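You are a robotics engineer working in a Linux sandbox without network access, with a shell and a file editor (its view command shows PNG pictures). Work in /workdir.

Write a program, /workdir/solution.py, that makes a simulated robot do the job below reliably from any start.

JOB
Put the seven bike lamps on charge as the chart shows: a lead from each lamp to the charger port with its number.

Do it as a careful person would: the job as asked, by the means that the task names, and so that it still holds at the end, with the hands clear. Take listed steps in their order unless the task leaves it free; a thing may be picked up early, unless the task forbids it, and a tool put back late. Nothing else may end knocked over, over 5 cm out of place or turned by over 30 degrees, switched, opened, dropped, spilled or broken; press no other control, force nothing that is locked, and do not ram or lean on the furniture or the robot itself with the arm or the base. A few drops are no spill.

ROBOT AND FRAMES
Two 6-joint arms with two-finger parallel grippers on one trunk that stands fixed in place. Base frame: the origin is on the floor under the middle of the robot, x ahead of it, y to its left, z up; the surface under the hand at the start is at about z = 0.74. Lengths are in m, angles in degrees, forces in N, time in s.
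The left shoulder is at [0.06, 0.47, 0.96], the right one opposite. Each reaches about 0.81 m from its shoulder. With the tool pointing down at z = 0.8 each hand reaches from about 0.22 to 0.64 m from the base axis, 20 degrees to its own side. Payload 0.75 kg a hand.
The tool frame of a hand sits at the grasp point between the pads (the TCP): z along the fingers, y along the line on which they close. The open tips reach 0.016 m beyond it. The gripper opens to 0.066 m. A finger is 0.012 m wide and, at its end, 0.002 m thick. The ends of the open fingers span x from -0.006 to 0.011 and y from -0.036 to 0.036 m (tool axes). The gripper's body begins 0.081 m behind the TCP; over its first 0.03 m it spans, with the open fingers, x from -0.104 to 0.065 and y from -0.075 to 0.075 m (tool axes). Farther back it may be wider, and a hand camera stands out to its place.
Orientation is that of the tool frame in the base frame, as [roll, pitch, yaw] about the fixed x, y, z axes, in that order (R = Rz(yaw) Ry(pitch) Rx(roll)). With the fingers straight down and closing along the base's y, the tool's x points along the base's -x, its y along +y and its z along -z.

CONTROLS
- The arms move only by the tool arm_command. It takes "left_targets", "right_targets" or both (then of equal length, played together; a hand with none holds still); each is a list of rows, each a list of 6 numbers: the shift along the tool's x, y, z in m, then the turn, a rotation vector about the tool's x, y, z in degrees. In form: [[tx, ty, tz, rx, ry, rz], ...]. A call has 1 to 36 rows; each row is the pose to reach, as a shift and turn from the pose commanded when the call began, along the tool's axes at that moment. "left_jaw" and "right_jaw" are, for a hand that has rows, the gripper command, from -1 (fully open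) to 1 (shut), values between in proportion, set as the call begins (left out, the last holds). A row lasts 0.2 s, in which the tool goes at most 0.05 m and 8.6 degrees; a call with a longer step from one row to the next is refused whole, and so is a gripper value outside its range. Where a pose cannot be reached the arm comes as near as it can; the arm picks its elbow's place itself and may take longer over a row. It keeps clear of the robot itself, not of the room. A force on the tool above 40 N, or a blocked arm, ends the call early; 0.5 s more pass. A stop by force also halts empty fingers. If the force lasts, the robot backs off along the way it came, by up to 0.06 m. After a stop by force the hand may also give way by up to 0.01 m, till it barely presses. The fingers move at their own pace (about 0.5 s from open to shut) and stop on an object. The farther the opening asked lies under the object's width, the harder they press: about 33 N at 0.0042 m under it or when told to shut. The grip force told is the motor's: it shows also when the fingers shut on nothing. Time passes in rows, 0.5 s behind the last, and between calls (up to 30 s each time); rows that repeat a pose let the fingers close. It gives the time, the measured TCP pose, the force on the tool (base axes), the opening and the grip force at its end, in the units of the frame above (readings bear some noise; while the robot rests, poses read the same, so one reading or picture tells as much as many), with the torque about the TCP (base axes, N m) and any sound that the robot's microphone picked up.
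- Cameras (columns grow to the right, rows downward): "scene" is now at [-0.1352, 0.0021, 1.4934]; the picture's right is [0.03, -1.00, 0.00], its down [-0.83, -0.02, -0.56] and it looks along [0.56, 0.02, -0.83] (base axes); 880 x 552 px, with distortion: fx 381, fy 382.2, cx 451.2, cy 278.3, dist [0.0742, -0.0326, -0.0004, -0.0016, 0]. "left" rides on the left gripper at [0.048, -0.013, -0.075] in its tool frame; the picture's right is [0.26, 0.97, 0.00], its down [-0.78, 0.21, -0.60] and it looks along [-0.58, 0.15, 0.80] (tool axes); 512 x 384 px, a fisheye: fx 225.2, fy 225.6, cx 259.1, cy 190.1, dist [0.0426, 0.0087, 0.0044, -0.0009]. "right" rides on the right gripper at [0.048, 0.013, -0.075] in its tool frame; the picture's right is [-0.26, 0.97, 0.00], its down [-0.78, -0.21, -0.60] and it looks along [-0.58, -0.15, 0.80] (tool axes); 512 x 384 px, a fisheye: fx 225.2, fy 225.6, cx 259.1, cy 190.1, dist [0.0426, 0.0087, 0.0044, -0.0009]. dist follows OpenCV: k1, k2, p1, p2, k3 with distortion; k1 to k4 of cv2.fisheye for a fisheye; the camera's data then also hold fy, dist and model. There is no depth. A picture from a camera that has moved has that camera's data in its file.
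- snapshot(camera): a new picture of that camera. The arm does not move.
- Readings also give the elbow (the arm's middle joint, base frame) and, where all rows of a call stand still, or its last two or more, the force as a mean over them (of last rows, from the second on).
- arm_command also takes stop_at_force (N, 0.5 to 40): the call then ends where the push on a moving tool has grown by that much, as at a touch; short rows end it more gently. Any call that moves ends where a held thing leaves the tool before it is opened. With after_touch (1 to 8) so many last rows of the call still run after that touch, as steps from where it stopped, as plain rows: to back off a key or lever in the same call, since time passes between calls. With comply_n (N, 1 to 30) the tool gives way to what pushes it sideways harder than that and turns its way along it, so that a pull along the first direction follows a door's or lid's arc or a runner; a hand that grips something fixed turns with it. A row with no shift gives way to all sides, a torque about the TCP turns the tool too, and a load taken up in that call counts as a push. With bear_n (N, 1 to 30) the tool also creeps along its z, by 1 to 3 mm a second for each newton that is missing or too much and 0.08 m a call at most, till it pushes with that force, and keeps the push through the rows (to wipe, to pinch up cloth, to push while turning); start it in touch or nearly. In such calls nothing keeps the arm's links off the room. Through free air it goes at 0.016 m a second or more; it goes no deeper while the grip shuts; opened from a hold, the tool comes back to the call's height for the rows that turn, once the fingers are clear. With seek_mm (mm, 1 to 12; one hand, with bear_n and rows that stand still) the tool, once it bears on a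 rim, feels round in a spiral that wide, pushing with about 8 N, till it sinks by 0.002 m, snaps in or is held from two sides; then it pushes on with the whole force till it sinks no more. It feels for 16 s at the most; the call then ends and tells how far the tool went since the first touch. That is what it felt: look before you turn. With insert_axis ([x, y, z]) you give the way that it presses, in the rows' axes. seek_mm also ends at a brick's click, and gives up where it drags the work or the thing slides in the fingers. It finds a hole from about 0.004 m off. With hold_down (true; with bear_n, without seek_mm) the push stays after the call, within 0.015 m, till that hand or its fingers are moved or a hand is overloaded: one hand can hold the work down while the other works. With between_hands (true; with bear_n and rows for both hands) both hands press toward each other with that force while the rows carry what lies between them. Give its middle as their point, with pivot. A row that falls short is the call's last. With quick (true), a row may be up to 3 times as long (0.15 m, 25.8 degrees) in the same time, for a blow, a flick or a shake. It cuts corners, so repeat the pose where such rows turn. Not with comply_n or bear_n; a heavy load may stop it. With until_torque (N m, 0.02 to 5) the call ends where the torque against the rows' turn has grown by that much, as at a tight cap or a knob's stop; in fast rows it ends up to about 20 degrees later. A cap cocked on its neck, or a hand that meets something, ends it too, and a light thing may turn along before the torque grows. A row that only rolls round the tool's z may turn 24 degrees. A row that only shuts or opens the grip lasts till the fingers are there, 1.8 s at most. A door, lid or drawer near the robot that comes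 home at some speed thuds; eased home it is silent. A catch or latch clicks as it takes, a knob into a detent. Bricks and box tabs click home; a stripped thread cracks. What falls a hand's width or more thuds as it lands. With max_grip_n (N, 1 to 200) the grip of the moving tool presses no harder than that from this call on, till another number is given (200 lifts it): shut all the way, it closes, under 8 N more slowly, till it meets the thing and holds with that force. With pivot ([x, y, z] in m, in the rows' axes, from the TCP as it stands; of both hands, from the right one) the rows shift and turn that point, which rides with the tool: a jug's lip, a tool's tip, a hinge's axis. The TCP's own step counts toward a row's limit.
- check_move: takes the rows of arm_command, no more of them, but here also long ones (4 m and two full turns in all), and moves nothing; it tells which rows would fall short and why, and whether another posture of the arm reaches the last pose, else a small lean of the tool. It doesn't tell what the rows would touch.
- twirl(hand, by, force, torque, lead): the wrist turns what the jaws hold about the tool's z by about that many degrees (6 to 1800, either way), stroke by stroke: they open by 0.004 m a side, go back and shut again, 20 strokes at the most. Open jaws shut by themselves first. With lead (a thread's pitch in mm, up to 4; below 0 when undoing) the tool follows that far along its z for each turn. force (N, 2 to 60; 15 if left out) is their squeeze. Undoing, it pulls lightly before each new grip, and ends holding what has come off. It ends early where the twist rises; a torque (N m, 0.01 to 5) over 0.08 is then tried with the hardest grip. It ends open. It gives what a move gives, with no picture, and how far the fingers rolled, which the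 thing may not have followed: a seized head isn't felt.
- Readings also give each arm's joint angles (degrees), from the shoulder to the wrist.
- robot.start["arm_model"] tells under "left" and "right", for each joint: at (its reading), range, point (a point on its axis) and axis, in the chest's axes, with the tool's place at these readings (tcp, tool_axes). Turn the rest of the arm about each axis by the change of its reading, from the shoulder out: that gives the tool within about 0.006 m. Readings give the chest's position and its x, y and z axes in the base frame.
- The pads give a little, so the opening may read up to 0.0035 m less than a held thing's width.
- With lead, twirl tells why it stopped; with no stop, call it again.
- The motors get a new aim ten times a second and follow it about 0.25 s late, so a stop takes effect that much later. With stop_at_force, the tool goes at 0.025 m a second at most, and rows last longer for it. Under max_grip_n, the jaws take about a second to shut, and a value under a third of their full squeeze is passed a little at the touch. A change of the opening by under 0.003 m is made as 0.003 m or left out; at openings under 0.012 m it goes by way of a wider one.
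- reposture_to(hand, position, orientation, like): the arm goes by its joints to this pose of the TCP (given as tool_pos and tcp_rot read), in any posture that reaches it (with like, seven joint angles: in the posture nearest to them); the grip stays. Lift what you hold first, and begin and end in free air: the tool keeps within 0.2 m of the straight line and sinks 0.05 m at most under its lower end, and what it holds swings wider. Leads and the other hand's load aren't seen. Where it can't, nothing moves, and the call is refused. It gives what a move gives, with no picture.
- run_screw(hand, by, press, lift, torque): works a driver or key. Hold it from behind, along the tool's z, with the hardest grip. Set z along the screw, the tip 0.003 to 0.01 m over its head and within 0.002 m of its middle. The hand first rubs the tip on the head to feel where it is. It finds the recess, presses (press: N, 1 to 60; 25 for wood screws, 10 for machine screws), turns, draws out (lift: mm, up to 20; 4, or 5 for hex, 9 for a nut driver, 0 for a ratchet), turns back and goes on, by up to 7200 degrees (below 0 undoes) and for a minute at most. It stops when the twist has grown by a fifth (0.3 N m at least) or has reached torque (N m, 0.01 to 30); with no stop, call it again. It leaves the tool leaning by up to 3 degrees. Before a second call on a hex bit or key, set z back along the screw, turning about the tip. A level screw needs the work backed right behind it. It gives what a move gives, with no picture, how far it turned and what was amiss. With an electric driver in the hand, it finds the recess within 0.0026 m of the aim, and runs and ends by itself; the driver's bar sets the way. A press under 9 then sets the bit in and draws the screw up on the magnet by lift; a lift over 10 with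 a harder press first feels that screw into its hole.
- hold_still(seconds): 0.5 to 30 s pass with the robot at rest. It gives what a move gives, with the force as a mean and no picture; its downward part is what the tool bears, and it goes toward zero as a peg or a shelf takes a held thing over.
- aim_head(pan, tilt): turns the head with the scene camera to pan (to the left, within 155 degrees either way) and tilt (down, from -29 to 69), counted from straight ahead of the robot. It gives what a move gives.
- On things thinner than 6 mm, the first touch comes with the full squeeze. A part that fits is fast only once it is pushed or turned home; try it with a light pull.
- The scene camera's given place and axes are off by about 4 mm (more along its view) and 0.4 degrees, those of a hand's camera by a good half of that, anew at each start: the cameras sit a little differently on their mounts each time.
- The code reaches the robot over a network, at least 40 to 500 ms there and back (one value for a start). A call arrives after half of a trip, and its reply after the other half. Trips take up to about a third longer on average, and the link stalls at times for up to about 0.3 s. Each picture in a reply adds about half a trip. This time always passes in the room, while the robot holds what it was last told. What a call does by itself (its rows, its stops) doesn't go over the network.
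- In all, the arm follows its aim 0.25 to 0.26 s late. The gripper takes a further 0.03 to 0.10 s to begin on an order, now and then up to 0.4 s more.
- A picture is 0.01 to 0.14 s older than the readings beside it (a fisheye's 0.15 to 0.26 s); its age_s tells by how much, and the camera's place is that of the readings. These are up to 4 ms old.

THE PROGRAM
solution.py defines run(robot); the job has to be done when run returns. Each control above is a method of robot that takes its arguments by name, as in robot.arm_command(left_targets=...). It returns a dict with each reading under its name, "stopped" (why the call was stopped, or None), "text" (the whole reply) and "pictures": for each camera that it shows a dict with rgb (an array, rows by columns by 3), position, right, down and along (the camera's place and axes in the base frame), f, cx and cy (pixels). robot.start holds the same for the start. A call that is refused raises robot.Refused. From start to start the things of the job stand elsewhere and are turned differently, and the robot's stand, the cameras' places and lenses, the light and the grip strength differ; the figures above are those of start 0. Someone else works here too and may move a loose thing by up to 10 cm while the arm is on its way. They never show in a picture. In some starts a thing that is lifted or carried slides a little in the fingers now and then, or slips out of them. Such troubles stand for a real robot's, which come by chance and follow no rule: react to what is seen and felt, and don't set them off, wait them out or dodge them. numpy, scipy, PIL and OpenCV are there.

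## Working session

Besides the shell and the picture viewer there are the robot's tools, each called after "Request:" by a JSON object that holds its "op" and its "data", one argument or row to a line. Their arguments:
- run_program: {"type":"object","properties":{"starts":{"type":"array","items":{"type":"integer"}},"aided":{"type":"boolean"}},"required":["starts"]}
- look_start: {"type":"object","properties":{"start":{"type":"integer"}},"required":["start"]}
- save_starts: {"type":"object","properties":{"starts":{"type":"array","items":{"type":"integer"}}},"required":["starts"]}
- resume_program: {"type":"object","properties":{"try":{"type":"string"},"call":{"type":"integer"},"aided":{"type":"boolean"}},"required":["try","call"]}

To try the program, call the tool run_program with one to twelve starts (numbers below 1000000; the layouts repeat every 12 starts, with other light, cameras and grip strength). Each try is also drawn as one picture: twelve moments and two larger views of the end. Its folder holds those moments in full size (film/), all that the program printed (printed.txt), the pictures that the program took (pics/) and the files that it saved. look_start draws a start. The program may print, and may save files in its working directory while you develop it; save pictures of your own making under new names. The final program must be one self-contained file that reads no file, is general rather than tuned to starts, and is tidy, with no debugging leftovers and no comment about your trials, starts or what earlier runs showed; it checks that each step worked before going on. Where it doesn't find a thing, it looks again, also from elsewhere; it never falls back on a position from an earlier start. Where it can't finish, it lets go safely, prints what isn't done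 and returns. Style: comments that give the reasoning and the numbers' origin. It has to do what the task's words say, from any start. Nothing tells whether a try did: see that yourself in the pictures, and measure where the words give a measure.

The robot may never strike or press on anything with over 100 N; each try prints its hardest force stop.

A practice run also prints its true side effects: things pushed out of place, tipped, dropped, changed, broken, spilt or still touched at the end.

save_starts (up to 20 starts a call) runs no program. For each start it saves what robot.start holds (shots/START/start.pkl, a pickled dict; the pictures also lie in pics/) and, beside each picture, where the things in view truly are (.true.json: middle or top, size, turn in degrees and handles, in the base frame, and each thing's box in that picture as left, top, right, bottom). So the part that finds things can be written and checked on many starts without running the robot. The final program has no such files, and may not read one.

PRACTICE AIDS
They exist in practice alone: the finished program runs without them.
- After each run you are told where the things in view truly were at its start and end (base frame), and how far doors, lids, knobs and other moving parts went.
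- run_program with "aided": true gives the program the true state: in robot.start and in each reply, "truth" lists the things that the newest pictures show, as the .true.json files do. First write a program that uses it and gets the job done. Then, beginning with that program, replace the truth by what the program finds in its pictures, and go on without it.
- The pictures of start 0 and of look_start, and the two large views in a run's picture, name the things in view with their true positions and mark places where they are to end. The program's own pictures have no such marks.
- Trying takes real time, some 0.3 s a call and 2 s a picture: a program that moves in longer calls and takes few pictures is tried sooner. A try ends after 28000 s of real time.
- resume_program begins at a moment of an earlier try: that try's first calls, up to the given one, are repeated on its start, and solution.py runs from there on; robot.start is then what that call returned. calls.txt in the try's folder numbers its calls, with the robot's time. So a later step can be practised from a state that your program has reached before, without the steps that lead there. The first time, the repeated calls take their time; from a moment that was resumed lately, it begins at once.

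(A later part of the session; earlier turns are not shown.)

```bash
cd /workdir; cat src/8_job.py | sed -n 1,380p
```

```text
# ---------------------------------------------------------------- the job
class GiveUp(Exception):
    pass

CABLE = 0.37
PATIENCE = 2800
Grip = collections.namedtuple('Grip', 'toe opening lean backward')

def grip_pose(p, heading, grip):
    """The tool's pose with the fingers' heels level with the underside of a plug whose middle is over `p`."""
    R = attitude(wrap(heading + 180 * grip.backward), grip.lean)
    toe = p + heading_vector(heading) * grip.toe
    return np.r_[(toe - R @ TOE)[:2], p[2] - (R @ HEEL)[2]], R

def tip_of(plug, held):
    return held[0] + held[1] @ plug.kind.tip

def on_table(place):
    return np.array([place[0], place[1], TABLE])

class Job:
    def __init__(self, robot):
        self.robot = robot
        self.hands = left, right = Hand(robot, 'left'), Hand(robot, 'right')
        self.leads, self.ports = [], None
        X, Y = np.meshgrid(np.arange(0.2, 0.6, 2 * MM), np.arange(-0.5, 0.62, 2 * MM), indexing='ij')
        self.floor, self.busy = np.stack([X, Y, np.full_like(X, TABLE + 2 * MM)], -1), np.full(X.shape, 0.08, np.float32)

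    # ---- looking
    def plugs(self):
        return [plug for lead in self.leads for plug in lead]

    def seated(self):
        return [plug for plug in self.plugs() if plug.seated]

    def seat(self, socket):
        """The pose of a plug's middle when it is home."""
        return self.station.world(MARKS[socket] - [BODY / 2 + 0.5 * MM, 0, 0]), self.station.R

    def use(self, hand):
        for other in self.hands:
            if other is not hand:
                other.park()
        return hand

    def look(self, hand, skip=(), least=1):
        return hand.look(self.station, [plug.socket for plug in self.seated()] + list(skip), least)

    def find_station(self):
        for hand in self.hands:
            hand.park()
        for tilt in (None, 48, 62):
            if tilt:
                self.robot.aim_head(pan=0, tilt=tilt)
            self.station, score = find_station(Camera(self.robot.snapshot(camera='scene')['pictures']['scene']))
            log('station', self.station.origin * 1000, self.station.heading, score)  #DEV
            if score > 2.5:
                self.numbers = Numbers(self.station)
                return
        raise GiveUp('the charger and the lamps were not found')

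    def calibrate(self, hand):
        """Learn this arm's errors from close views of the charger's and the lamps' marks."""
        self.use(hand)
        hand.model.see_fingers(Camera(self.robot.start['pictures'][hand.side]), self.robot.start[hand.side + '_finger_gap'])
        views = [(-0.05, 0.11, 0.115, -10, 40), (-0.055, 0.02, 0.085, -10, 42), (-0.03, 0.25, 0.13, 0, 12), (-0.07, 0.07, 0.12, -15, 38)]
        marks = 0
        for number, (x, y, z, heading, lean) in enumerate(views + views):
            hand.move((self.station.world([x, hand.sign * y, z]), attitude(self.station.heading + hand.sign * heading, lean)), gap=OPEN)
            self.numbers.see(self.look(hand, least=2 if marks else 9))
            marks += len(hand.marks)
            log('calibrate', hand.side, len(hand.marks))  #DEV
            if number >= 2 and marks >= 28:
                return
        raise GiveUp(f'the {hand.side} hand could not make out the charger')

    def from_above(self, x, y, height):
        """A picture with the table's point (x, y) in the band that the fingers leave open."""
        def views(hand):
            for lean, aside in itertools.product((0, 6, 12, 18), np.arange(0, 0.3, 0.03)):
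                R = attitude(-15 * hand.sign, lean)
                eye = np.array([x - (height + 0.075) * np.tan(np.radians(6.5 + lean)), y + hand.sign * aside, TABLE + height + 0.075])
                pose = eye - R @ hand.model.mount_p, R
                yield hand.strain(*pose) + lean / 10 + aside / 0.04 + 2.5 * hand.parked, hand, pose
        _, hand, pose = min((view for hand in self.hands for view in views(hand)), key=lambda view: view[0])
        self.use(hand).move(pose, gap=OPEN)
        return self.look(hand)

    def look_down(self, x, y, height=0.19):
        """A picture from above, and the loose plugs in it."""
        camera = self.from_above(x, y, height)
        self.numbers.see(camera)
        near = np.linalg.norm((self.floor - camera.p)[..., :2], axis=-1) < height + 0.075
        self.busy = np.where(near & (camera.sample(self.floor, camera.clear) > 0.99), camera.sample(self.floor, clutter(camera)), self.busy)
        free = copy.copy(camera)
        for plug in self.seated():
            free.clear = free.clear * (1 - cover(camera, plug.kind.solids[:1], *self.seat(plug.socket), 1))
        found = find_plugs(free, self.station)
        log('view', '%.3f %.3f' % (x, y), ' '.join('%s(%.0f,%.0f,%.0f)%.2f' % (k.name[0] + k.name[-1], p[0] * 1e3, p[1] * 1e3, p[2], c) for k, p, c in found if c > 0.6))  #DEV
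        return free, found

    def sweep(self):
        """Viewpoints that between them show all of the table in front of the station."""
        x, y = self.station.origin[:2]
        return [(x - back, y + side * aside, height) for back, height, asides in ((0.15, 0.19, (0.07, 0.21, 0.35)), (0.07, 0.13, (0.05, 0.15, 0.25, 0.35)), (0.24, 0.19, (0.1, 0.3)))
                for side in (1, -1) for aside in asides]

    def survey(self):
        found = []
        for hand, asides in zip(self.hands[::-1], ((-0.29, -0.19, -0.06), (0.33, 0.21, 0.07))):
            self.calibrate(hand)
            for aside in asides:
                found += self.look_down(*self.station.world([-0.085, aside, 0])[:2])[1]
        for view in self.sweep():
            if pair_up(distinct(found))[1]:
                break
            found += self.look_down(*view)[1]
        self.leads = pair_up(distinct(found))[0]
        for height in (0.15, 0.19):
            for lamp in self.numbers.read()[1]:
                self.look_down(*self.station.world(LAMPS[lamp] - [0.06, 0, 0])[:2], height)
        self.ports, doubtful = self.numbers.read()
        log('ports', self.ports + 1, 'leads', [(a.kind.name, a.place[:2] * 1000, b.place[:2] * 1000) for a, b in self.leads])  #DEV
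        if doubtful:
            raise GiveUp("the lamps' numbers could not be read")

    def locate(self, plug):
        """Find a plug afresh, with all those of its kind that it could be taken for."""
        loose = [other for other in self.plugs() if not other.seated]
        wanted = [other for other in loose if other.kind is plug.kind and np.linalg.norm(other.place[:2] - plug.place[:2]) < 0.17]
        x, y = plug.place[:2]
        x = min(x, self.station.origin[0] - 0.06)
        views = [(x, y, 0.19), (x - 0.07, y, 0.19), (x, y + 0.09, 0.14), (x, y - 0.09, 0.14)]
        views += sorted(self.sweep(), key=lambda view: np.hypot(view[0] - x, view[1] - y))
        found, cameras = [], []
        for number, view in enumerate(views):
            camera, more = self.look_down(*view)
            if plug.dragged and plug.kind.on_edge:
                more += [sighting(camera, plug.kind, one.place, True) for one in distinct(more) if one.kind.white == plug.kind.white]
            found, cameras = found + more, cameras + [camera]
            matched = identify(loose, found, cameras)
            credits = {other: matched[other].credit if other in matched else 0 for other in wanted}
            if min(credits.values()) > (0.68 if number < 1 else 0.6) or (number >= 3 and credits[plug] > 0.55):
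                break
        for other, (_, place, credit) in matched.items():
            if other is plug or (credit > (0.55 if other in wanted else 0.68) and (in_view(cameras, other) or apart(place, other.place) < 0.12)):
                if apart(place, other.place) > 0.006: log('   moved', other.kind.name, other.place * [1e3, 1e3, 1], place * [1e3, 1e3, 1], '%.2f' % credit)  #DEV
                other.place, other.dragged = place, other.dragged and credit < 0.68
        return plug in matched

    # ---- taking hold
    def blocked(self, p, R, opening):
        """Whether the gripper, coming down to this pose, would meet the station or a plug that is in it."""
        corners = [np.vstack([a, (a[:, None] + a[None]).reshape(-1, 3) / 2]) for a in finger_solids(opening)]
        x, y, z = self.station.local(p + np.vstack(corners + [CASING]) @ R.T).T
        hit = (x > -3 * MM) & (z < 0.072)
        for plug in self.seated():
            hit |= (x > -0.042) & (np.abs(y - MARKS[plug.socket, 1]) < 0.011) & (z < MARKS[plug.socket, 2] + 0.008)
        return hit.any()

    def holding(self, socket, lean):
        """About the tool's pose when it holds a plug home in this socket."""
        p, _ = self.seat(socket)
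        return grip_pose(p - 5 * MM * UP, self.station.heading, Grip(7 * MM, 0, lean, False))

    def hand_for(self, socket):
        return min(self.hands, key=lambda hand: min(hand.strain(*self.holding(socket, lean)) for lean in (14, 20, 26)))

    def lean_for(self, hand, kind, place, socket):
        """The cost and the lean of the best grip that serves both to take a plug from `place` and to put it in."""
        def cost(lean):
            opening = kind.width + 9 * MM
            p, R = grip_pose(on_table(place), place[2], Grip(5 * MM, opening, lean, False))
            total = ((lean - 16) / 9) ** 2 + 0.6 * hand.strain(p, R) + hand.strain(*self.holding(socket, lean))
            return total if np.isinf(total) or not self.blocked(p, R, opening) else np.inf
        return min((cost(lean), lean) for lean in range(12, 29, 2))

    def hover(self, hand, plug, grip):
        """Look at a plug from just over it. Gives the picture, or None if the plug is no longer there."""
        p, R = grip_pose(on_table(plug.place), plug.place[2], grip)
        back = R[:, 0] * [1, 1, 0]
        self.use(hand).move((p + 0.085 * UP + 0.025 * back, R), (p + 0.03 * UP + 0.004 * back, R), gap=plug.kind.width + 14 * MM)
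        camera = self.look(hand)
        place, match = max((fit_lying(camera, plug.kind, plug.place, (s * MM, s * MM, 2 * s), 9) for s in (1.5, 3.5)), key=lambda fit: fit[1])
        x = np.r_[place, 0, 0]
        if match < 0.65:
            tilted, better = fit_resting(camera, plug.kind, plug.place)
            x, match = (tilted, better) if better > max(match + 0.08, 0.62) else (x, match)
        log('hover', hand.side, plug.kind.name, grip, 'match %.2f' % match, (x[:3] - plug.place) * [1e3, 1e3, 1], 'at', x[:3] * [1e3, 1e3, 1], x[3:], hand.marks)  #DEV
        if match > 0.5:
            plug.place, plug.pitch = x[:3], x[3]
            return camera
        self.refute(plug)
        self.rise(hand)

    def refute(self, plug):
        """The plug is not where it seemed to be: it may be anywhere now, and what looks like it there counts for less."""
        plug.refuted.append(plug.place)
        plug.dragged = True

    def clearest(self, camera, plug, grips):
        """Of `grips` (best first) the one whose fingers come down clear of cables, and how much is still in their way."""
        p, R = lying(plug.kind, plug.place)
        others = clutter(camera) * (1 - cover(camera, plug.kind.solids + [plug.kind.nose, drum((-29, 5), (-42, 9))], p, R, 3))
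        def in_the_way(grip):
            along = grip.toe + np.arange(-1, 15) * MM * (1 if grip.backward else -1)
            across = np.arange(2 * MM, grip.opening / 2 + 3.5 * MM, MM)
            spots = np.array(list(itertools.product(along, np.r_[across, -across], (2 * MM, 6 * MM)))) - [0, 0, plug.kind.height / 2]
            if self.blocked(*grip_pose(on_table(plug.place), plug.place[2], grip), grip.opening):
                return np.inf
            return camera.sample((p + spots @ R.T)[None], others).sum() / 2
        amounts = np.array([in_the_way(grip) for grip in grips])
        best = np.argmin(np.maximum(amounts, 3) + 0.4 * np.arange(len(grips)))
        log('   clear', amounts, grips[best])  #DEV
        return grips[best], amounts[best]

    def take(self, hand, plug, grip):
        """Grip a plug. Gives its pose in tool axes, or None, with the hand raised again, if the fingers missed it."""
        kind = plug.kind
        p, R = grip_pose(on_table(plug.place), plug.place[2], grip)
        for aside in (0, 8 * MM, 16 * MM):
            opening, down = min(grip.opening + 2 * aside, OPEN), p + aside * np.sign(R[0, 1]) * R[:, 1]
            hand.move((down + 0.014 * UP, R), gap=opening, step=0.01)
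            hand.move((down - 3 * MM * UP, R), step=0.005, free=False)
            if not (hand.fell_short and p[0] < 0.3):
                break
        hand.grip(0.0)
        hand.snapped = plug.snapped = False
        (at, axes), gap = hand.pose(), hand.gap()
        log('take', 'off', R.T @ (at - p) * 1000, 'dz %.1f' % ((at - p)[2] * 1000), 'gap %.1f' % (gap * 1000))  #DEV
        mistaken = MATE[kind].fits(gap) and grip.toe > -BODY / 2
        if mistaken or not 1.5 * MM < gap < kind.width + 3.5 * MM:
            for _ in range(3 if mistaken else 1):
                self.refute(plug)
            self.let_go(hand, opening)
            return None
        height = (at + axes @ HEEL)[2] - TABLE
        middle = resting(kind, [*plug.place, plug.pitch, 0])[0]
        held = axes.T @ (middle - at + UP * (height if height < 2 * MM else 0)) * [1, 0, 1]
        lean = np.degrees(np.arctan2(axes[2, 0], axes[2, 2])) % 360 - 180
        plug.partner.dragged = plug.dragged = True
        plug.refuted = []
        return held, attitude(0, lean).T @ turn('z', 180 * grip.backward) @ turn('y', plug.pitch)

    def route(self, hand, plug, goal, tow_to=None):
        """The way for a plug just gripped: back from under any cable on its nose, up, and across to behind the pose `goal`."""
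        (p, R), (to, R_to) = hand.pose(), goal
        back, far = -heading_vector(plug.place[2]), np.linalg.norm((to - p)[:2])
        poses = [(p + 0.012 * UP + 0.02 * back, R)]
        if tow_to is None and far > 0.16:
            for high in TABLE + np.array([0.25, 0.2, 0.15]):
                over = [(np.r_[(p + 0.025 * back)[:2], high], R), (np.array([to[0] - 0.08, to[1], high]), R_to), (np.array([to[0] - 0.09, to[1], TABLE + 0.13]), R_to)]
                if all(np.isfinite(hand.strain(*pose)) for pose in over):
                    return poses + over
        if tow_to is not None and not plug.partner.seated and abs(to[1] - plug.partner.place[1]) > CABLE:
            face = self.station.origin[0]
            lane = [(np.array([face - 0.225, p[1], TABLE + 0.07]), R), (np.array([min(face - 0.16, to[0] - 0.02), tow_to, TABLE + 0.07]), R_to)]
            return poses + lane + [(np.array([to[0] - 0.02, to[1], TABLE + 0.08]), R_to)]
        high = TABLE + np.clip(0.06 + 0.4 * far, 0.09, 0.15)
        return poses + [(np.r_[(p + 0.025 * back)[:2], high], R), (np.array([to[0] - 0.025, to[1], high]), R_to)]

    def carry(self, hand, plug, poses):
        """Gives whether the plug came along all the way. A loose other end trails after it."""
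        arrived = hand.move(*poses, step=0.03)
        plug.place = np.r_[hand.pose()[0][:2], plug.place[2]]
        for p, _ in poses if arrived and not plug.partner.seated else ():
            trail = plug.partner.place[:2] - (p[:2] - [0.04, 0])
            if np.linalg.norm(trail) > CABLE + 0.02:
                plug.partner.place = np.r_[plug.partner.place[:2] - trail * (1 - (CABLE + 0.02) / np.linalg.norm(trail)), np.degrees(np.arctan2(trail[1], trail[0]))]
        return arrived and hand.gap() > 1.5 * MM

    def rise(self, hand):
        p, R = hand.pose()
        hand.move((np.r_[p[:2], max(p[2], TABLE + 0.10)], R))

    def let_go(self, hand, opening):
        hand.grip(opening)
        p, R = hand.pose()
        hand.move((p - 0.03 * R[:, 2], R), (np.r_[(p - 0.03 * R[:, 2])[:2], max(p[2] + 0.03, TABLE + 0.10)], R))

    def free_spot(self, hand, plug, grip, wish, stretch):
        """A clear place that `hand` can lay the plug at: near `wish`, or without one where it can best be taken for its socket."""
        busy = self.busy.copy()
        for other in self.plugs():
            if other is not plug and not other.seated:
                busy[np.linalg.norm(self.floor[..., :2] - other.place[:2], axis=-1) < 0.02] = 1
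        busy[np.linalg.norm(self.floor[..., :2] - plug.place[:2], axis=-1) < 0.025] *= 0.4
        crowd = cv2.blur(busy, (17, 23)) + cv2.blur(busy, (31, 41))
        anchor, side = plug.partner.place, np.sign(MARKS[plug.socket, 1] - MARKS[plug.partner.socket, 1])
        keep_side = not plug.partner.seated and side * (plug.place[1] - anchor[1]) > 0
        twins = [other.place for other in self.plugs() if other is not plug and other.kind is plug.kind and not other.seated]
        spots = []
        for i, j in itertools.product(range(50, 131, 6), range(35, 530, 6)):
            x, y = self.floor[i, j, :2]
            step, length = np.hypot(x - plug.place[0], y - plug.place[1]), np.hypot(x - anchor[0], y - anchor[1])
            cost = 25 * crowd[i, j] + 100 * max(x - self.station.origin[0] + 0.08, 0) + 100 * keep_side * max(0.04 - side * (y - anchor[1]), 0) \
                + 60 * plug.partner.seated * max(length - 0.28, 0) + 40 * stretch * max((0.26 if plug.partner.seated else 0.33) - length, 0) \
                + sum(60 * max(0.07 - np.hypot(x - twin[0], y - twin[1]), 0) for twin in twins) \
                + (8 * step + 100 * max(0.03 - step, 0) if wish is None else np.hypot(25 * (x - wish[0]), 90 * (y - wish[1])))
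            taut, away = np.clip((length - 0.24) / 0.1, 0, 1), np.degrees(np.arctan2(y - anchor[1], x - anchor[0]))
            spots += [(cost + abs(swing) / 12 + taut * max(abs(wrap(away - swing)) - 55, 0) / 7, np.array([x, y, swing])) for swing in (0, 35, -35, 70, -70)]
        best, taker = (np.inf, plug.place), self.hand_for(plug.socket)
        for cost, place in sorted(spots, key=lambda spot: spot[0]):
            if cost >= best[0]:
                break
            cost += 0.5 * hand.strain(*grip_pose(on_table(place), place[2], grip))
            for swing in (0, 30, -30) if wish is None else ():
                if cost < best[0]:
                    cost += 0.6 * min(self.lean_for(taker, plug.kind, place + [0.01, 0, swing], plug.socket)[0], 25)
            if cost < best[0]:
                best = cost, place
        log('spot', '%.1f' % best[0], best[1] * [1e3, 1e3, 1], wish)  #DEV
        return best[1]

    def topple(self, hand, plug):
        """Tip over a flat plug that stands on its edge between the fingers, by drawing one of them across its top."""
        kind, (p, R) = plug.kind, hand.pose()
        plug.topples += 1
        aside, floor = R[:, 1] * (-1) ** plug.topples, np.r_[p[:2], TABLE - (R @ HEEL)[2]]
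        hand.grip(kind.height + 10 * MM)
        hand.move((floor + 0.8 * kind.width * UP, R), step=0.004)
        hand.move((floor + (kind.width + 9 * MM) * aside + (kind.height + MM) * UP, R), step=0.004, free=False)
        log('   tip', plug.topples, (hand.pose()[0] - floor) * 1000)  #DEV
        self.rise(hand)

    def lay_down(self, hand, plug, grip, wish=None):
        """Set the held plug down at a free spot, or, if it snags on the way there, under the hand."""
        kind = plug.kind
        on_edge = kind.on_edge and grip.toe > -BODY / 2 and kind.on_edge.fits(hand.gap())
        if hand.gap() > 1.5 * MM:
            place = self.free_spot(hand, plug, grip, wish, stretch=bool(on_edge and wish is None))
            p, R = grip_pose(on_table(place), place[2], grip)
            if self.carry(hand, plug, self.route(hand, plug, (p, R), p[1] if wish is None else None) + [(p + 0.02 * UP, R)]):
                plug.place = place
            else:
                at, R = hand.pose()
                p = np.array([min(at[0], self.station.origin[0] - 0.07), at[1], p[2]])
            if hand.gap() > 1.5 * MM:
                hand.move((p + MM * UP, R), step=0.006, free=False)
        if on_edge and hand.gap() > 1.5 * MM:
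            self.topple(hand, plug)
        else:
            self.let_go(hand, min(max(hand.gap(), kind.height) + 8 * MM, OPEN))
        plug.dragged = True
        self.robot.snapshot(camera='scene')  #DEV

    def shift(self, plug, wish=None):
        """Move a plug that is out of its hand's reach, hemmed in or under a cable to a better place. Gives whether it was gripped."""
        log('-- shift', plug.kind.name, wish)  #DEV
        kind, options = plug.kind, []
        for hand, lean, backward in itertools.product(self.hands, (10, 18, 26, 34), (False, True)):
            for toe in (5 * MM, -14 * MM, -35 * MM):
                grip = Grip(toe - 10 * MM * backward, kind.width + 9 * MM, lean, backward)
                p, R = grip_pose(on_table(plug.place), plug.place[2], grip)
                if not self.blocked(p, R, grip.opening):
                    there = 0 if wish is None else min(hand.strain(*grip_pose(on_table(wish), self.station.heading, grip)), 10)
                    options.append((hand.strain(p, R) + there + ((lean - 22) / 12) ** 2 + 6 * backward + (5 * MM - toe) / (8 * MM), hand, grip))
        cost, hand, grip = min(options, key=lambda option: option[0], default=(np.inf, None, None))
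        if np.isinf(cost):
            raise GiveUp(f'a {kind.name} plug lies out of reach')
        camera = self.hover(hand, plug, grip)
        if camera is None:
            return False
        toes = [5, 11, -1, 16, -14, -24, -35]
        toes = toes[plug.misses % 7:] + toes[:plug.misses % 7]
        grips = [grip._replace(toe=(toe - 10 * grip.backward) * MM, opening=kind.width + more * MM) for toe in toes for more in (14, 9, 5)]
        grip = self.clearest(camera, plug, grips)[0]
        if self.take(hand, plug, grip) is None:
            plug.misses += 1
            return False
        self.lay_down(hand, plug, grip, wish)
        return True

    # ---- plugging in
    def sight(self, hand, plug, held):
        """Where the plug sits in the fingers now, or None if it has left them. Black on black shows nothing new."""
        if hand.gap() < plug.kind.width - 4 * MM:
            return None
        camera = self.look(hand, skip=[plug.socket] if self.miss(hand.pose(), plug, held)[0] < 0.016 else []).placed(*hand.model.mount())
        fit = fit_held(camera, plug.kind, held, [1.2, 0.3, 0.5, 2.5, 0.7])
```

```bash
cd /workdir; cat src/8_job.py | sed -n 380,730p
```

```text
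        fit = fit_held(camera, plug.kind, held, [1.2, 0.3, 0.5, 2.5, 0.7])
        for spread, least in (([3, 0.3, 1.5, 7, 1], 0.6), ([6, 0.3, 3, 15, 1], 0.69)):
            if fit[1] < 0.68:
                wider = fit_held(camera, plug.kind, held, spread)
                fit = wider if wider[1] > (0.5 if fit[1] < 0.35 else max(fit[1] + 0.06, least)) else fit
        held = fit[0] if fit[1] > 0.5 else held
        log('  see', self.miss(hand.pose(), plug, held) * 1000, hand.marks, 't', hand.reply['time'])  #DEV
        return held

    def miss(self, pose, plug, held):
        """From the plug's tip to the socket's mouth, in the station's axes, with the tool at `pose`."""
        return MARKS[plug.socket] - self.station.local(pose[0] + pose[1] @ tip_of(plug, held))

    def facing(self, plug, held, offset, pitch=0, yaw=0):
        """The tool's pose with the plug square to the station, its tip at `offset` (station's axes) from the socket."""
        R = self.station.R @ turn('y', pitch) @ turn('z', yaw) @ held[1].T
        return self.station.world(MARKS[plug.socket] + offset) - R @ tip_of(plug, held), R

    def offer(self, hand, plug, held, aim):
        """Bring the tip from the standoff to `aim`. Gives the plug's pose in the fingers, or None if it has left them."""
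        def creep(back, gain):
            miss = self.miss(hand.pose(), plug, held) + aim
            hand.creep(self.station.R @ np.r_[miss[0] - back, gain * miss[1:]])
        hand.move(self.facing(plug, held, aim + [-0.034, 0, 0.004]), self.facing(plug, held, aim + [-0.022, 0, 0]), step=0.01)
        held = self.sight(hand, plug, held)
        if held is None or np.isinf(hand.strain(*self.facing(plug, held, aim))):
            return None
        hand.move(self.facing(plug, held, aim + [-0.011, 0, 0]), step=0.003)
        creep(4 * MM, 0.8)
        creep(0, 0.6)
        held = self.sight(hand, plug, held)
        if held is not None and np.abs(self.miss(hand.pose(), plug, held) + aim).max() > 1.5 * MM:
            creep(0, 0.8)
            log('   again', self.miss(hand.pose(), plug, held) * 1000)  #DEV
        return held

    def push_home(self, hand, plug, held):
        """Drive the plug in along the socket's axis, wobbling it about its tip so that it cannot jam, harder while it goes on in line."""
        miss = self.miss(hand.pose(), plug, held)
        aside, level = np.clip(-miss[1:], -0.7 * MM, 0.7 * MM)
        up = level
        for force, wobble in ((11, 2), (14, 2), (17, 3), (20, 3), (23, 4), (26, 3)):
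            depth = min(-miss[0], plug.kind.tongue + 2 * MM)
            steps = [(self.facing(plug, held, [depth, aside, up]), force * share) for share in (0.4, 0.7)]
            for share in np.arange(1, 8) / 7:
                pitch, yaw = wobble * np.sin(2 * np.pi * share), 0.75 * wobble * np.cos(2 * np.pi * share)
                steps.append((self.facing(plug, held, [depth + 2.5 * MM * share, aside, up], pitch, yaw), force))
            hand.press(tip_of(plug, held), self.station.inward, steps + [(self.facing(plug, held, [depth + 2.5 * MM, aside, up]), force)])
            miss = self.miss(hand.pose(), plug, held)
            log('  DRIVE', force, 'snap' if hand.snapped else 'no', miss * 1000, hand.reply[hand.side + '_wrist_force'], 'up %.1f' % (up * 1000))  #DEV
            if hand.snapped or (force > 11 and miss[0] > -3 * MM) or np.abs(miss[1:]).max() > 4 * MM:
                break
            up = np.clip(up + 0.8 * (miss[2] + level), -3 * MM, 4 * MM)
        if not hand.reply['stopped']:
            hand.press(tip_of(plug, held), self.station.inward, [(hand.pose(), 0)] * 3)

    def sticks(self, hand, plug, held):
        """Whether a plug that has not snapped home is in far enough to stay when let go."""
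        depth, aside, up = -self.miss(hand.pose(), plug, held)
        return depth > (4 if plug.socket < 7 else 5.5) * MM and abs(aside) < 1.5 * MM and abs(up) < 6 * MM

    def withdraw(self, hand, plug, held):
        """Draw the tip clear of the socket, pulling harder only while it sticks."""
        for force in (1, 6, 12, 18, 24, 32):
            if self.miss(hand.pose(), plug, held)[0] > 3 * MM:
                break
            p, R = hand.pose()
            hand.press(tip_of(plug, held), -self.station.inward, [((p - k * 8 * MM * self.station.inward, R), k * force) for k in (0.25, 0.5, 0.75, 1, 1)])
            log('  pull', force, self.miss(hand.pose(), plug, held) * 1000)  #DEV

    def insert(self, hand, plug, held):
        """Carry the held plug to its socket and put it in. Gives whether it sits deep enough to be let go."""
        inward, standoff = self.station.inward, self.facing(plug, held, [-0.045, 0, 0.014])
        here, there = self.span((plug, plug.partner))
        if not self.carry(hand, plug, self.route(hand, plug, standoff, there + 0.31 * np.sign(here - there)) + [standoff]):
            return False
        ways = [(False, 1.2 if plug.kind is ROUND else 1.7, 0.5), (True, 2.3, 0.3), (False, 0.7, 1.2), (True, 1.5, -0.6)]
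        if VAR['seek'] and plug.kind is ROUND: ways = [ways[k] for k in (1, 0, 3, 2)]  #DEV
        for seek, aside, up in ways:
            held = self.offer(hand, plug, held, np.array([-2, hand.sign * aside, up]) * MM)
            if held is None:
                return False
            t0 = hand.reply['time']  #DEV
            miss = self.miss(hand.bear(inward, 14, seek_mm=3) if seek else hand.bear(inward, 6, rows=9), plug, held)
            log('  SEEK' if seek else '  PROBE', 'snap' if hand.snapped else 'no', miss * 1000, '%.1fs' % (hand.reply['time'] - t0))  #DEV
            if not hand.snapped and abs(miss[1]) < 1.5 * MM and (miss[0] < -2.3 * MM or plug.kind is not ROUND and abs(miss[2]) < 1.9 * MM):
                held = self.sight(hand, plug, held) if seek else held
                if held is None:
                    return False
                self.push_home(hand, plug, held)
            if hand.snapped:
                return True
            held = self.sight(hand, plug, held)
            if held is None:
                return False
            if self.sticks(hand, plug, held):
                return True
            self.withdraw(hand, plug, held)
        return False

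    def sitting(self, camera, plug):
        """How far the plug's farther corner stands out of its socket, or None if the picture does not show its outline there."""
        def pose(x):
            R = self.station.R @ turn('y', x[3]) @ turn('z', x[4])
            return self.station.world(MARKS[plug.socket] + [0, x[1] * MM, x[2] * MM]) - R[:, 0] * (BODY / 2 + x[0] * MM), R
        fits = [fit_plug(camera, plug.kind, pose, [out, 0, 0, -1, yaw], [1.8, 1, 0.3, 1.5, 2.5], 10) for out, yaw in ((1, 0), (4.5, 0), (3.5, 9), (3.5, -9))]
        x, match = max(fits, key=lambda fit: fit[1] - 0.004 * abs(fit[0][4]))
        log('  sitting', plug.kind.name, plug.socket, 'match %.2f' % match, x)  #DEV
        return x[0] * MM + 0.015 * np.radians(max(abs(x[4]) - 2, 0)) if match > 0.5 else None

    def empty(self, camera, socket):
        """Whether the picture shows the socket's bare mouth."""
        marks = dark_marks(camera, self.station, 0.006)
        near = np.linalg.norm(marks[:, :2] - camera.project(self.station.world(MARKS[socket])), axis=1) < 4
        return bool((near & (marks[:, 2] > 0.7 * MARK_SIZE[socket, 0])).any())

    def release(self, hand, plug):
        """Let go of a plug that is in its socket and lift the fingers straight off it."""
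        hand.grip(plug.kind.width + 7 * MM)
        p, R = hand.pose()
        hand.move((p + 0.02 * UP - 0.002 * self.station.inward, R), (p + 0.04 * UP, R), step=0.012)
        plug.place = np.r_[self.seat(plug.socket)[0][:2], self.station.heading]
        plug.snapped |= hand.snapped

    def finish(self, hand, plug, grip):
        """From just over a plug left in its socket: see that it is home, else grip it afresh, free of any cant, and push."""
        lower = 0
        for pushes in range(4):
            camera = self.look(hand, skip=[plug.socket])
            out = self.sitting(camera, plug)
            if out is None and self.empty(camera, plug.socket):
                break
            if out is None:
                plug.seated = plug.snapped and (hand.snapped or pushes > 0)
            else:
                plug.seated = out < (2.5 if hand.snapped else 1.8 if plug.snapped else 1 if pushes else -np.inf) * MM
            if plug.seated:
                break
            middle = self.seat(plug.socket)[0] - (4 * MM if out is None else min(out, plug.kind.tongue)) * self.station.inward
            p, R = grip_pose(middle - UP * (plug.kind.height / 2 + lower), self.station.heading, grip)
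            hand.snapped = False
            hand.move((p + 0.014 * UP, R), step=0.01)
            hand.move((p, R), step=0.004, free=False)
            hand.grip(0.0)
            p, R = hand.pose()
            held = R.T @ (middle - lower * UP - p) * [1, 0, 1], R.T @ self.station.R
            log('  regrip gap %.1f' % (hand.gap() * 1000), held[0] * 1000)  #DEV
            if hand.gap() < plug.kind.height - 2 * MM:
                lower += 6 * MM
            elif not hand.snapped:
                if pushes < 3 and not lower:
                    self.push_home(hand, plug, held)
                if lower or pushes == 3 or not (hand.snapped or self.sticks(hand, plug, held)):
                    self.withdraw(hand, plug, held)
                    self.back_out(hand, plug, grip)
                    return
            self.release(hand, plug)
            if lower > (0 if out is None else 12 * MM):
                break
        self.rise(hand)

    def revisit(self, plug):
        hand = self.use(self.hand_for(plug.socket))
        lean = min((14, 20, 26), key=lambda lean: hand.strain(*self.holding(plug.socket, lean)))
        p, R = self.holding(plug.socket, lean)
        hand.move((p + 0.09 * UP, R), (p + 0.04 * UP, R), gap=plug.kind.width + 7 * MM)
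        hand.snapped = False
        self.finish(hand, plug, Grip(7 * MM, plug.kind.width + 7 * MM, lean, False))

    def back_out(self, hand, plug, grip):
        plug.snapped = False
        plug.place = np.r_[hand.pose()[0][:2], self.station.heading]
        self.lay_down(hand, plug, grip)

    def find(self, plug):
        if not self.locate(plug):
            raise GiveUp(f'a {plug.kind.name} plug was not found again')

    def late(self):
        return max(hand.reply['time'] for hand in self.hands) > PATIENCE

    def span(self, lead):
        return [self.seat(plug.socket)[0][1] for plug in lead]

    def move_to(self, plug, wish):
        for _ in range(3):
            self.find(plug)
            if np.linalg.norm(plug.place[:2] - wish) < 0.012 or self.shift(plug, wish):
                return

    def make_room(self, lead):
        """Move aside the loose leads that this one would come to lie on, each without crossing its two ends the wrong way."""
        face = self.station.origin[0]
        for other in sorted(self.leads, key=lambda other: -other[0].kind.white - other[0].place[1]):
            waits = other[0].kind.white and not lead[0].kind.white
            span = [y for black in self.leads if not black[0].kind.white for y in self.span(black)] if waits else self.span(lead)
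            if other is lead or any(plug.seated for plug in other) or max(covered(plug.place, span, face) for plug in other) < 0.008:
                continue
            y = np.mean([plug.place[1] for plug in other])
            stray = waits and y > min(span) + 0.08
            side = 1 if stray or y > np.mean(span) else -1
            inner, outer = sorted(other, key=lambda plug: side * MARKS[plug.socket, 1])
            stays = not stray and covered(inner.place, span, face) < 0
            edge = inner.place[1] if stays else side * (max(side * end for end in span) + (0.095 if stray else 0.035))
            log('ROOM', other[0].kind.name, 'stray' if stray else '', side, edge, [plug.place * [1e3, 1e3, 1] for plug in other])  #DEV
            for plug, wish in ((outer, edge + side * 0.045), (inner, edge)):
                if side * (wish - plug.place[1]) > 0.012:
                    self.move_to(plug, np.array([face - 0.115 if stray else min(plug.place[0], face - 0.09), wish]))

    def connect(self, plug):
        kind, hand = plug.kind, self.hand_for(plug.socket)
        plug.refuted, patience = [], plug.topples + 3
        for attempt in range(8):
            log('== connect', kind.name, 'socket', plug.socket, 'attempt', attempt, 't', max(h.reply['time'] for h in self.hands), 'real', dev.real())  #DEV
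            if dev.real() > LIMIT: raise dev.Stop()  #DEV
            if self.late():
                raise GiveUp('it has taken too long')
            if plug.topples > patience:
                break
            if any(hand.popped for hand in self.hands):
                self.check()
            self.find(plug)
            cost, lean = self.lean_for(hand, kind, plug.place, plug.socket)
            log('lean', cost, lean)  #DEV
            if cost > 12:
                self.shift(plug)
                continue
            toe = 8 * MM - 0.025 * np.tan(np.radians(max(19 - lean, 0)))
            grips = [Grip(toe - back * MM, kind.width + more * MM, lean, False) for back in (0, 3, 6) for more in (14, 9, 5)]
            camera = self.hover(hand, plug, grips[0])
            if camera is None:
                continue
            grip, in_the_way = self.clearest(camera, plug, grips)
            if in_the_way > 15 and (attempt % 3 < 2 or np.isinf(in_the_way)):
                self.shift(plug)
                continue
            held = self.take(hand, plug, grip)
            if held is None:
                plug.misses += 1
                if plug.misses % 2 == 0:
                    self.shift(plug)
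            elif not kind.fits(hand.gap()):
                self.lay_down(hand, plug, grip)
            elif self.insert(hand, plug, held):
                self.release(hand, plug)
                self.finish(hand, plug, grip)
            else:
                may_stick = hand.gap() < kind.width - 4 * MM and self.miss(hand.pose(), plug, held)[0] < 0.04
                self.back_out(hand, plug, grip)
                if may_stick:
                    self.revisit(plug)
            if plug.seated:
                self.robot.snapshot(camera='scene')  #DEV
                return
        raise GiveUp(f'a {kind.name} plug would not go in')

    def check(self):
        """Look over all the plugs that were put in, and go back to any that does not plainly sit home."""
        log('CHECK')  #DEV
        for hand in self.hands:
            hand.popped = False
        due = sorted(self.seated(), key=lambda plug: plug.place[1])
        doubtful = []
        while due:
            x, y = due[0].place[:2]
            camera = self.from_above(x - 0.02, y + 0.033, 0.13)
            while due and due[0].place[1] < y + 0.07:
                plug = due.pop(0)
                out = self.sitting(camera, plug)
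                if out is None or out > 2.2 * MM:
                    doubtful.append(plug)
        for plug in doubtful:
            log('DOUBTFUL', plug.kind.name, plug.socket)  #DEV
            plug.seated, plug.dragged = False, True
            self.revisit(plug)

    def next_lead(self, tried):
        """Share the lamps out among the leads not yet begun, and give the lead to take now: black ones first."""
        begun = [lead for lead in self.leads if any(plug.seated for plug in lead)]
        queue = list(begun)
        for white, lamps in ((False, range(4)), (True, range(4, 7))):
            spans = {lamp: (self.seat(self.ports[lamp])[0][1], self.seat(7 + lamp)[0][1]) for lamp in lamps if all(end.socket != 7 + lamp for _, end in begun)}
            for lead, lamp in plan([lead for lead in self.leads if lead not in begun and lead[0].kind.white == white], spans, self.station.origin[0]):
                lead[0].socket, lead[1].socket = self.ports[lamp], 7 + lamp
                queue.append(lead)
        log('plan', [(lead[0].kind.name[0], round(float(lead[0].place[1]), 2), int(lead[0].socket) + 1) for lead in queue[len(begun):]])  #DEV
        return next((lead for lead in queue if lead not in tried and not all(plug.seated for plug in lead)), None)

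    def in_order(self, lead):
        """The loose ends of a lead in the order to put them in."""
        def cost(plug):
            aside = self.seat(plug.socket)[0][1] - plug.partner.place[1]
            crosses = aside * (MARKS[plug.socket, 1] - MARKS[plug.partner.socket, 1]) < 0
            return max(0.09 - abs(aside), 0) / 0.03 + max(abs(aside) - 0.26, 0) / 0.05 + 20 * (crosses and plug.kind.white) + 0.3 * (plug is lead[1])
        return sorted((plug for plug in lead if not plug.seated), key=cost)

    def attempt(self, step, *things):
        """A step that fails is put off: after the other plugs have been moved it often goes well."""
        try:
            step(*things)
        except GiveUp as reason:
            print('Put off:', reason)
            log('PUT OFF', reason)  #DEV

    def work(self):
        self.find_station()
        self.survey()
        for _ in range(4):
            tried = []
            for lead in iter(lambda: self.next_lead(tried), None):
                tried.append(lead)
                if not self.late():
                    self.attempt(self.make_room, lead)
                for plug in self.in_order(lead):
                    self.attempt(self.connect, plug)
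            self.check()
            if len(self.seated()) == 14 or self.late():
                return

    def leave(self):
        """Put down whatever a hand still holds, and draw both hands clear."""
        for hand in self.hands:
            if hand.shut:
                p, R = hand.pose()
                clear = np.array([min(p[0], self.station.origin[0] - 0.07), p[1], p[2]])
                if not hand.snapped:
                    hand.move((clear, R), (np.r_[clear[:2], TABLE + 0.018], R), step=0.01, free=False)
                self.let_go(hand, min(hand.gap() + 8 * MM, OPEN))
            hand.park()

    def report(self):
        done = {lead[0].socket + 1 for lead in self.leads if all(plug.seated for plug in lead)}
        left = [str(number) for number in range(1, 8) if number not in done]
        print(f'Not done: lamp {", ".join(left)} not on charge.' if left else 'All seven lamps are on charge.')

def run(robot):
    robot = dev.begin(robot)  #DEV
    job = Job(robot)
    try:
        job.work()
    except dev.Stop: print('time cap')  #DEV
    except Exception as reason:
        print('Stopped:', reason)
        import traceback; log(traceback.format_exc()); print(traceback.format_exc()[-600:])  #DEV
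    job.leave()
    job.report()
    print('sim', int(max(h.reply['time'] for h in job.hands)), VAR, 'real', dev.real())  #DEV
    log('END', len(job.seated()), 'sim', int(max(h.reply['time'] for h in job.hands)), 'real', dev.real())  #DEV
    robot.snapshot(camera='scene')  #DEV
```

```bash
cd /workdir; cat src/6_hand.py src/7_track.py; cat exp6.py
```

```text
# ---------------------------------------------------------------- one arm
HEEL, TOE = np.array([8.1, 0, 16.3]) * MM, np.array([-1.8, 0, 16.0]) * MM
OPEN = 0.066
CASING = np.array(list(itertools.product((-0.104, 0, 0.065), (-0.075, 0, 0.075), [-0.078])))

class Hand:
    GIVE = np.array([0.75, 0.19, 0.11, 0.9, 0.5, 4.0])

    def __init__(self, robot, side):
        self.robot, self.side, self.sign = robot, side, 1 if side == 'left' else -1
        self.model = ArmModel(side, robot.start)
        self.reply = robot.start
        self.aim = read_pose(robot.start, side)
        self.sag = np.array([0, -0.3, 0, 0, 0, 0.0])
        self.drag = np.array([0.13, 0.7, 0.4, 0.25, 0.3, 0.25])
        self.parked = self.shut = self.snapped = self.popped = self.fell_short = False

    def joints(self):
        return inverse(self.side, *read_pose(self.reply, self.side))

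    def pose(self):
        return self.model.tool(self.joints())

    def gap(self):
        return self.reply[self.side + '_finger_gap']

    def strain(self, p, R):
        """0 for an easy pose, growing toward a stretched arm or a straight wrist; infinite out of reach."""
        q, wrist = self.model.joints_for(p, R), p - WRIST * R[:, 2]
        elbow, heading = q[2] - CRANK, np.degrees(np.arctan2(-R[0, 1], R[1, 1]))
        if not (20 < elbow < 150 and q[1] < 68 and 14 < q[4] < 100 and abs(q[3]) < 100 and abs(q[5]) < 168 and abs(q[0] - heading - q[5]) < 120):
            return np.inf
        if np.hypot(wrist[0], max(abs(wrist[1]) - 0.15, 0)) < 0.18:
            return np.inf
        casing = p + CASING @ R.T
        near = np.max((0.175 - casing[:, 0]) * (casing[:, 2] < 0.88), initial=0)
        return (max(50 - elbow, 0) / 14) ** 2 + (max(30 - q[4], 0) / 8) ** 2 + (max(q[1] - 62, 0) / 4) ** 2 + (near / 0.005) ** 2

    def command(self, aims, **options):
        """One call through poses as the motors read them. Gives whether it ran to its end."""
        p0, R0 = self.aim
        rows = [np.r_[R0.T @ (p - p0), to_rotvec(R0.T @ R)].tolist() for p, R in aims]
        self.reply = self.robot.arm_command(**{self.side + '_targets': rows}, **options)
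        for sound in re.findall('snap|pop', str(self.reply.get('heard'))):
            self.popped |= sound == 'pop' and not self.snapped
            self.snapped = sound == 'snap'
        if 'heard' in self.reply: log('   HEARD', self.reply['heard'])  #DEV
        if self.reply['stopped'] and 'stop_at_force' not in options: log('   STOP', self.side, self.reply['stopped'][:110])  #DEV
        if 'out of reach' in self.reply['text']: log('   SHORT', re.search('row .*', self.reply['text'])[0][:110])  #DEV
        ended = not self.reply['stopped'] and 'out of reach' not in self.reply['text']
        self.aim = aims[-1] if ended else read_pose(self.reply, self.side)
        return ended

    def find_aim(self, *directions):
        """Any stop sets the aim to the measured pose, and a small step against a contact or the joints' friction brings one."""
        for direction in directions:
            if not self.reply['stopped']:
                p, R = self.aim
                self.command([(p + k * 3 * MM * direction, R) for k in (1, 2, 3)], stop_at_force=0.5)
        if not self.reply['stopped']:
            log('   NO RESYNC')  #DEV
            self.aim = read_pose(self.reply, self.side)

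    def send(self, aims, gap=None, **options):
        """Go through poses as the motors read them; overlong steps and calls are split. Gives whether nothing ended it early."""
        if gap is not None:
            options[self.side + '_jaw'], self.shut = float(1 - 2 * gap / OPEN), gap == 0
        aims, before = list(between([self.aim] + list(aims), 0.048, 8.2)), self.joints()
        ended = all(self.command(aims[first:first + 36], **options) for first in range(0, len(aims), 36))
        self.fell_short = 'out of reach' in self.reply['text']
        if not ended:
            self.find_aim(UP)
        self.parked = False
        self.model.moved(0.98 * np.exp(-np.abs(self.joints() - before).max() / 25))
        return ended

    def move(self, *poses, step=0.035, free=True, **options):
        """Go through true poses, aiming past each by what the joints' friction and sag will hold back."""
        q = self.joints()
        lag, way, aims = inverse(self.side, *self.aim) - q, np.zeros(6), []
        for p, R in between([self.pose(), *poses], step, 6.5):
            goal = self.model.joints_for(p, R)
            moves = np.abs(goal - q) > 0.03
            way = np.where(moves, np.sign(goal - q), way)
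            lag = np.where(moves, self.sag + way * self.drag, lag)
            q = np.where(moves, goal, q)
            aims.append(forward(self.side, q + lag))
        arrived = self.send(aims + aims[-1:], **options)
        if free and arrived:
            miss = np.clip(q - self.joints(), -0.6, 0.6) * (way != 0)
            self.sag += 0.4 * miss
            self.drag = np.maximum(self.drag + 0.15 * miss * way, 0.05)
        return arrived

    def creep(self, shift):
        """A slow, straight step that keeps the joints' lag as it is."""
        p, R = self.aim
        self.send(between([(p, R), (p + shift, R)], 1.2 * MM, 1))

    def grip(self, gap):
        self.send([self.aim] * 3, gap=gap)

    def bear(self, inward, force, rows=3, **options):
        """Let the robot push along `inward` by itself, then take the load off. Gives the tool's pose under that load."""
        self.send([self.aim] * rows, bear_n=force, insert_axis=(self.pose()[1].T @ inward).tolist(), **options)
        loaded = self.pose()
        self.find_aim(inward, -inward)
        return loaded

    def press(self, point, direction, steps):
        """Go through (true pose, force) steps, pushing `point` (tool axes) along `direction`, by aiming past each by the joints' give."""
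        q = self.joints()
        def at(q):
            p, R = self.model.tool(q)
            return p + R @ point
        levers = np.stack([(at(q + d) - at(q)) / np.radians(0.01) for d in np.eye(6) * 0.01])
        p, R = forward(self.side, q)
        go = inverse(self.side, p + 3 * MM * direction, R) - q
        lag = self.sag + self.drag * np.sign(go) * (np.abs(go) > 0.02 * np.abs(go).max())
        self.send([forward(self.side, self.model.joints_for(*pose) + lag + self.GIVE * (levers @ direction) * force) for pose, force in steps])

    def park(self):
        if not self.parked:
            p, R = self.pose()
            self.move((np.r_[p[:2], max(p[2], TABLE + 0.12)], R), (np.array([0.32, self.sign * 0.38, TABLE + 0.19]), attitude(0, 0)), step=0.045)
            self.parked = True

    def look(self, station, skip=(), least=1):
        """A picture, placed by the arm's model after that has learnt from the station's marks in it."""
        raw = Camera(self.robot.snapshot(camera=self.side)['pictures'][self.side])
        q = self.model.joints_of(raw)
        raw.clear = open_view(raw.placed(*self.model.mount()), self.gap())
        self.marks = self.model.register(raw, q, station, skip, least)
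        return self.model.camera(raw, q)

# ---------------------------------------------------------------- which plug is which
class Plug:
    def __init__(self, kind, place):
        self.kind, self.place, self.pitch = kind, place, 0
        self.partner = self.socket = None
        self.dragged = self.snapped = self.seated = False
        self.refuted = []
        self.misses = self.topples = 0

def apart(a, b):
    """How far a plug has moved between two places; a turn counts by what it moves its ends."""
    return np.linalg.norm(a[:2] - b[:2]) + 0.02 * np.radians(abs(wrap(a[2] - b[2])))

def doubt(credit):
    return 25 * max(0.78 - credit, 0)

def pair_up(found):
    """The leads as they were laid out, each with its two plugs side by side: [(wide, lamp end)], and whether all are sure."""
    leads, sure = [], True
    for wide, end, count in ((BLACK_WIDE, ROUND, 4), (WHITE_WIDE, SMALL, 3)):
        wides, ends = (sorted((one for one in found if one[0] is kind), key=lambda one: -one[2])[:count + 2] for kind in (wide, end))
        cost = np.array([[apart(a[1], b[1]) / 0.015 + doubt(a[2]) + doubt(b[2]) for b in ends] for a in wides]).reshape(len(wides), len(ends))
        pairs = sorted(zip(*linear_sum_assignment(cost.clip(max=25))), key=lambda pair: cost[pair])[:count]
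        sure &= len(pairs) == count and all(cost[pair] < 7 for pair in pairs)
        for i, j in pairs:
            a, b = Plug(*wides[i][:2]), Plug(*ends[j][:2])
            a.partner, b.partner = b, a
            leads.append((a, b))
    return leads, sure

def in_view(cameras, plug):
    p, R = lying(plug.kind, plug.place)
    ends = p + np.outer([-0.03, 0, 0.025], R[:, 0])
    return any(np.linalg.norm((p - camera.p)[:2]) < 0.8 * (camera.p[2] - TABLE) and camera.sample(ends[None], camera.clear).min() > 0.5 for camera in cameras)

def identify(plugs, found, cameras):
    """The likeliest match of the plugs on the table to the things seen: {plug: sighting}."""
    things, readings = gather(found), {}
    cost = np.full((len(plugs), len(things) + len(plugs)), 1e3)
    for i, plug in enumerate(plugs):
        for j, thing in enumerate(things):
            one = next((one for one in thing if one.kind is plug.kind), None)
            if one:
                credit = one.credit - 0.5 * max(thing[0].credit - one.credit, 0) - 0.08 * sum(apart(one.place, place) < 0.012 for place in plug.refuted)
                d = apart(plug.place, one.place)
                moved = 1 + 1.2 * np.log1p(d / 0.01) + d / 0.1 if plug.dragged else 2 * np.log1p(d / 0.004) + d / 0.05
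                cost[i, j] = moved - 5 * np.exp(-(d / 0.006) ** 2) + doubt(credit) - np.clip(50 * (credit - 0.62), 0, 10)
                readings[i, j] = one._replace(credit=credit)
        cost[i, len(things) + i] = 9 if in_view(cameras, plug) else 1.5
    return {plugs[i]: readings[i, j] for i, j in zip(*linear_sum_assignment(cost)) if j < len(things)}

def covered(place, span, face):
    """How far (above 0) a loose plug lies within the loop of a lead that is plugged in at the two y of `span`."""
    inside = min(place[1] - min(span), max(span) - place[1])
    return inside + 0.025 - 0.4 * max(face - 0.06 - place[0], 0)

def plan(leads, spans, face):
    """Leads of one colour in the order to take them, each with its lamp; `spans` holds each lamp's (y of port, y of lamp)."""
    def cost(lead, lamp, others, later):
        span, places = spans[lamp], [plug.place for other in others for plug in other]
        depths = np.array([covered(place, span, face) for place in places])
        cramped = np.array([1 + (abs(place[1]) < abs(np.mean(span))) for place in places])
        barred = sum(min(span) < y < max(span) for other in later for y in spans[other])
        ways = np.abs([plug.place[1] - y for plug, y in zip(lead, span)]).clip(max=0.3)
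        return (cramped * np.clip(depths / 0.02, 0, 1)) @ (1 + depths / 0.1) + 0.2 * barred + 10 * ways @ ways + 1.5 * len(others) * (ways.max() == 0.3)

    @functools.cache
    def best(leads, lamps):
        ways = [(cost(lead, lamp, leads - {lead}, lamps - {lamp}), (lead, lamp), best(leads - {lead}, lamps - {lamp})) for lead in leads for lamp in lamps]
        return min(((now + later, [step] + steps) for now, step, (later, steps) in ways), key=lambda way: way[0], default=(0, []))
    return best(frozenset(leads), frozenset(spans))[1]

HOIST = 0.45
class Exp(Job):
    def easy_way(self, hand, points, R0, R1):
        """Poses through `points`, from attitude R0 to R1, the tool leaning and turning on the way as the arm's reach asks."""
        points = [p for p, _ in between([(p, R0) for p in points], 0.06, 360)]
        swing = to_rotvec(R0.T @ R1)
        changes = np.array(list(itertools.product(range(-45, 46, 15), range(0, 61, 12))))
        jumps = (((changes[:, None] - changes[None]) / [15, 12]) ** 2).sum(2)
        plain = np.abs(changes).sum(1).argmin()
        cost, ways = np.where(np.arange(len(changes)) == plain, 0, np.inf), [[] for _ in changes]
        for k, p in enumerate(points):
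            R = R0 @ from_rotvec(swing * (k + 1) / len(points))
            poses = [(p, turn('z', yaw) @ R @ turn('y', -lean)) for yaw, lean in changes]
            before = (cost + 0.3 * jumps).argmin(1)
            cost = (cost + 0.3 * jumps).min(1) + [hand.strain(*pose) for pose in poses] + np.abs(changes).sum(1) / 200
            ways = [ways[i] + [pose] for i, pose in zip(before, poses)]
        return cost[plain], ways[plain]

    def relocate(s, hand, plug, place, landing, swing):
        kind = plug.kind
        s.find(plug)
        options = []
        for lean in (10, 18, 26, 34):
            grip = Grip(5 * MM, kind.width + 9 * MM, lean, False)
            p, R = grip_pose(on_table(plug.place), plug.place[2], grip)
            if not s.blocked(p, R, grip.opening):
                options.append((hand.strain(p, R) + hand.strain(*grip_pose(on_table(place), place[2], grip)) + ((lean - 22) / 12) ** 2, grip))
        cost, grip = min(options, key=lambda o: o[0], default=(np.inf, None))
        if np.isinf(cost): log('NOREACH'); return
        camera = s.hover(hand, plug, grip)
        if camera is None: return
        grip = s.clearest(camera, plug, [grip._replace(toe=toe * MM, opening=kind.width + more * MM) for toe in (5, 11, -1, 16, -14) for more in (14, 9, 5)])[0]
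        if s.take(hand, plug, grip) is None: return
        (p, R), (to, R_to) = hand.pose(), grip_pose(on_table(place), place[2], grip)
        back, face = -heading_vector(plug.place[2]), s.station.origin[0]
        first = p + 0.012 * UP + 0.02 * back
        top = np.array([min(p[0] - 0.02, face - 0.09), p[1], TABLE + HOIST])
        over = np.array([landing[0] + 0.02, landing[1], TABLE + HOIST])
        mid = np.array([landing[0] - swing, (landing[1] + to[1]) / 2, TABLE + 0.2])
        pts = [first, top, over, over - 0.07 * UP, mid, to + [-0.3 * swing, 0, 0.07], to + 0.02 * UP]
        cost, poses = s.easy_way(hand, pts, R, R_to)
        log('HOIST', kind.name, 'cost %.1f' % cost, 'swing', swing, 'landing', landing * 1000, 'to', place * [1e3, 1e3, 1])
        if np.isinf(cost):
            s.let_go(hand, grip.opening); return
        at = lambda point: [i for i, (q, _) in enumerate(poses) if np.allclose(q, point)][0] + 1
        cuts = [0, at(top), at(over), at(mid), len(poses)]
        poses[0:0] = []
        for n, (a, b) in enumerate(zip(cuts, cuts[1:])):
            if b > a: hand.move(*(([(first, R)] if n == 0 else []) + poses[a:b]), step=0.03)
            if n < 3:
                s.robot.snapshot(camera='scene')
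                log('  stage', n, 'gap %.1f' % (hand.gap() * 1000), 't', hand.reply['time'])
        hand.move((to + MM * UP, R_to), step=0.006, free=False)
        s.let_go(hand, kind.width + 8 * MM)
        plug.place, plug.partner.place = place, np.r_[landing, place[2]]
        plug.dragged = plug.partner.dragged = True
        hand.park()
        s.robot.snapshot(camera='scene')
        s.find(plug.partner)
        log('LANDED', 'P', (plug.place - place) * [1e3, 1e3, 1], 'Q', (plug.partner.place - np.r_[landing, 0]) * [1e3, 1e3, 1])

    def work(s):
        s.find_station(); s.survey()
        left, right = s.hands
        whites, blacks = (sorted((l for l in s.leads if l[0].kind.white == w), key=lambda l: -l[0].place[1]) for w in (True, False))
        face = s.station.origin[0]; swings = [0.0, 0.07, 0.13]
        ops = [(left, whites[0][0], np.array([face - 0.115, 0.51, 0]), np.array([face - 0.115, 0.465]))]
        for hand, lead, end in ((right, blacks[3], 1), (right, whites[1], 1), (left, blacks[0], 0)):
            y = np.mean([p.place[1] for p in lead]); side = 1 - 2 * end
            ops.append((hand, lead[end], np.array([face - 0.115, y + side * 0.022, 0]), np.array([face - 0.115, y - side * 0.022])))
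        for k, op in enumerate(ops):
            log('OP', k)
            if dev.real() > 1300: break
            try: s.relocate(*op, swings[(N + k) % 3])
            except GiveUp as e: log('GIVEUP', e)
Job = Exp
```

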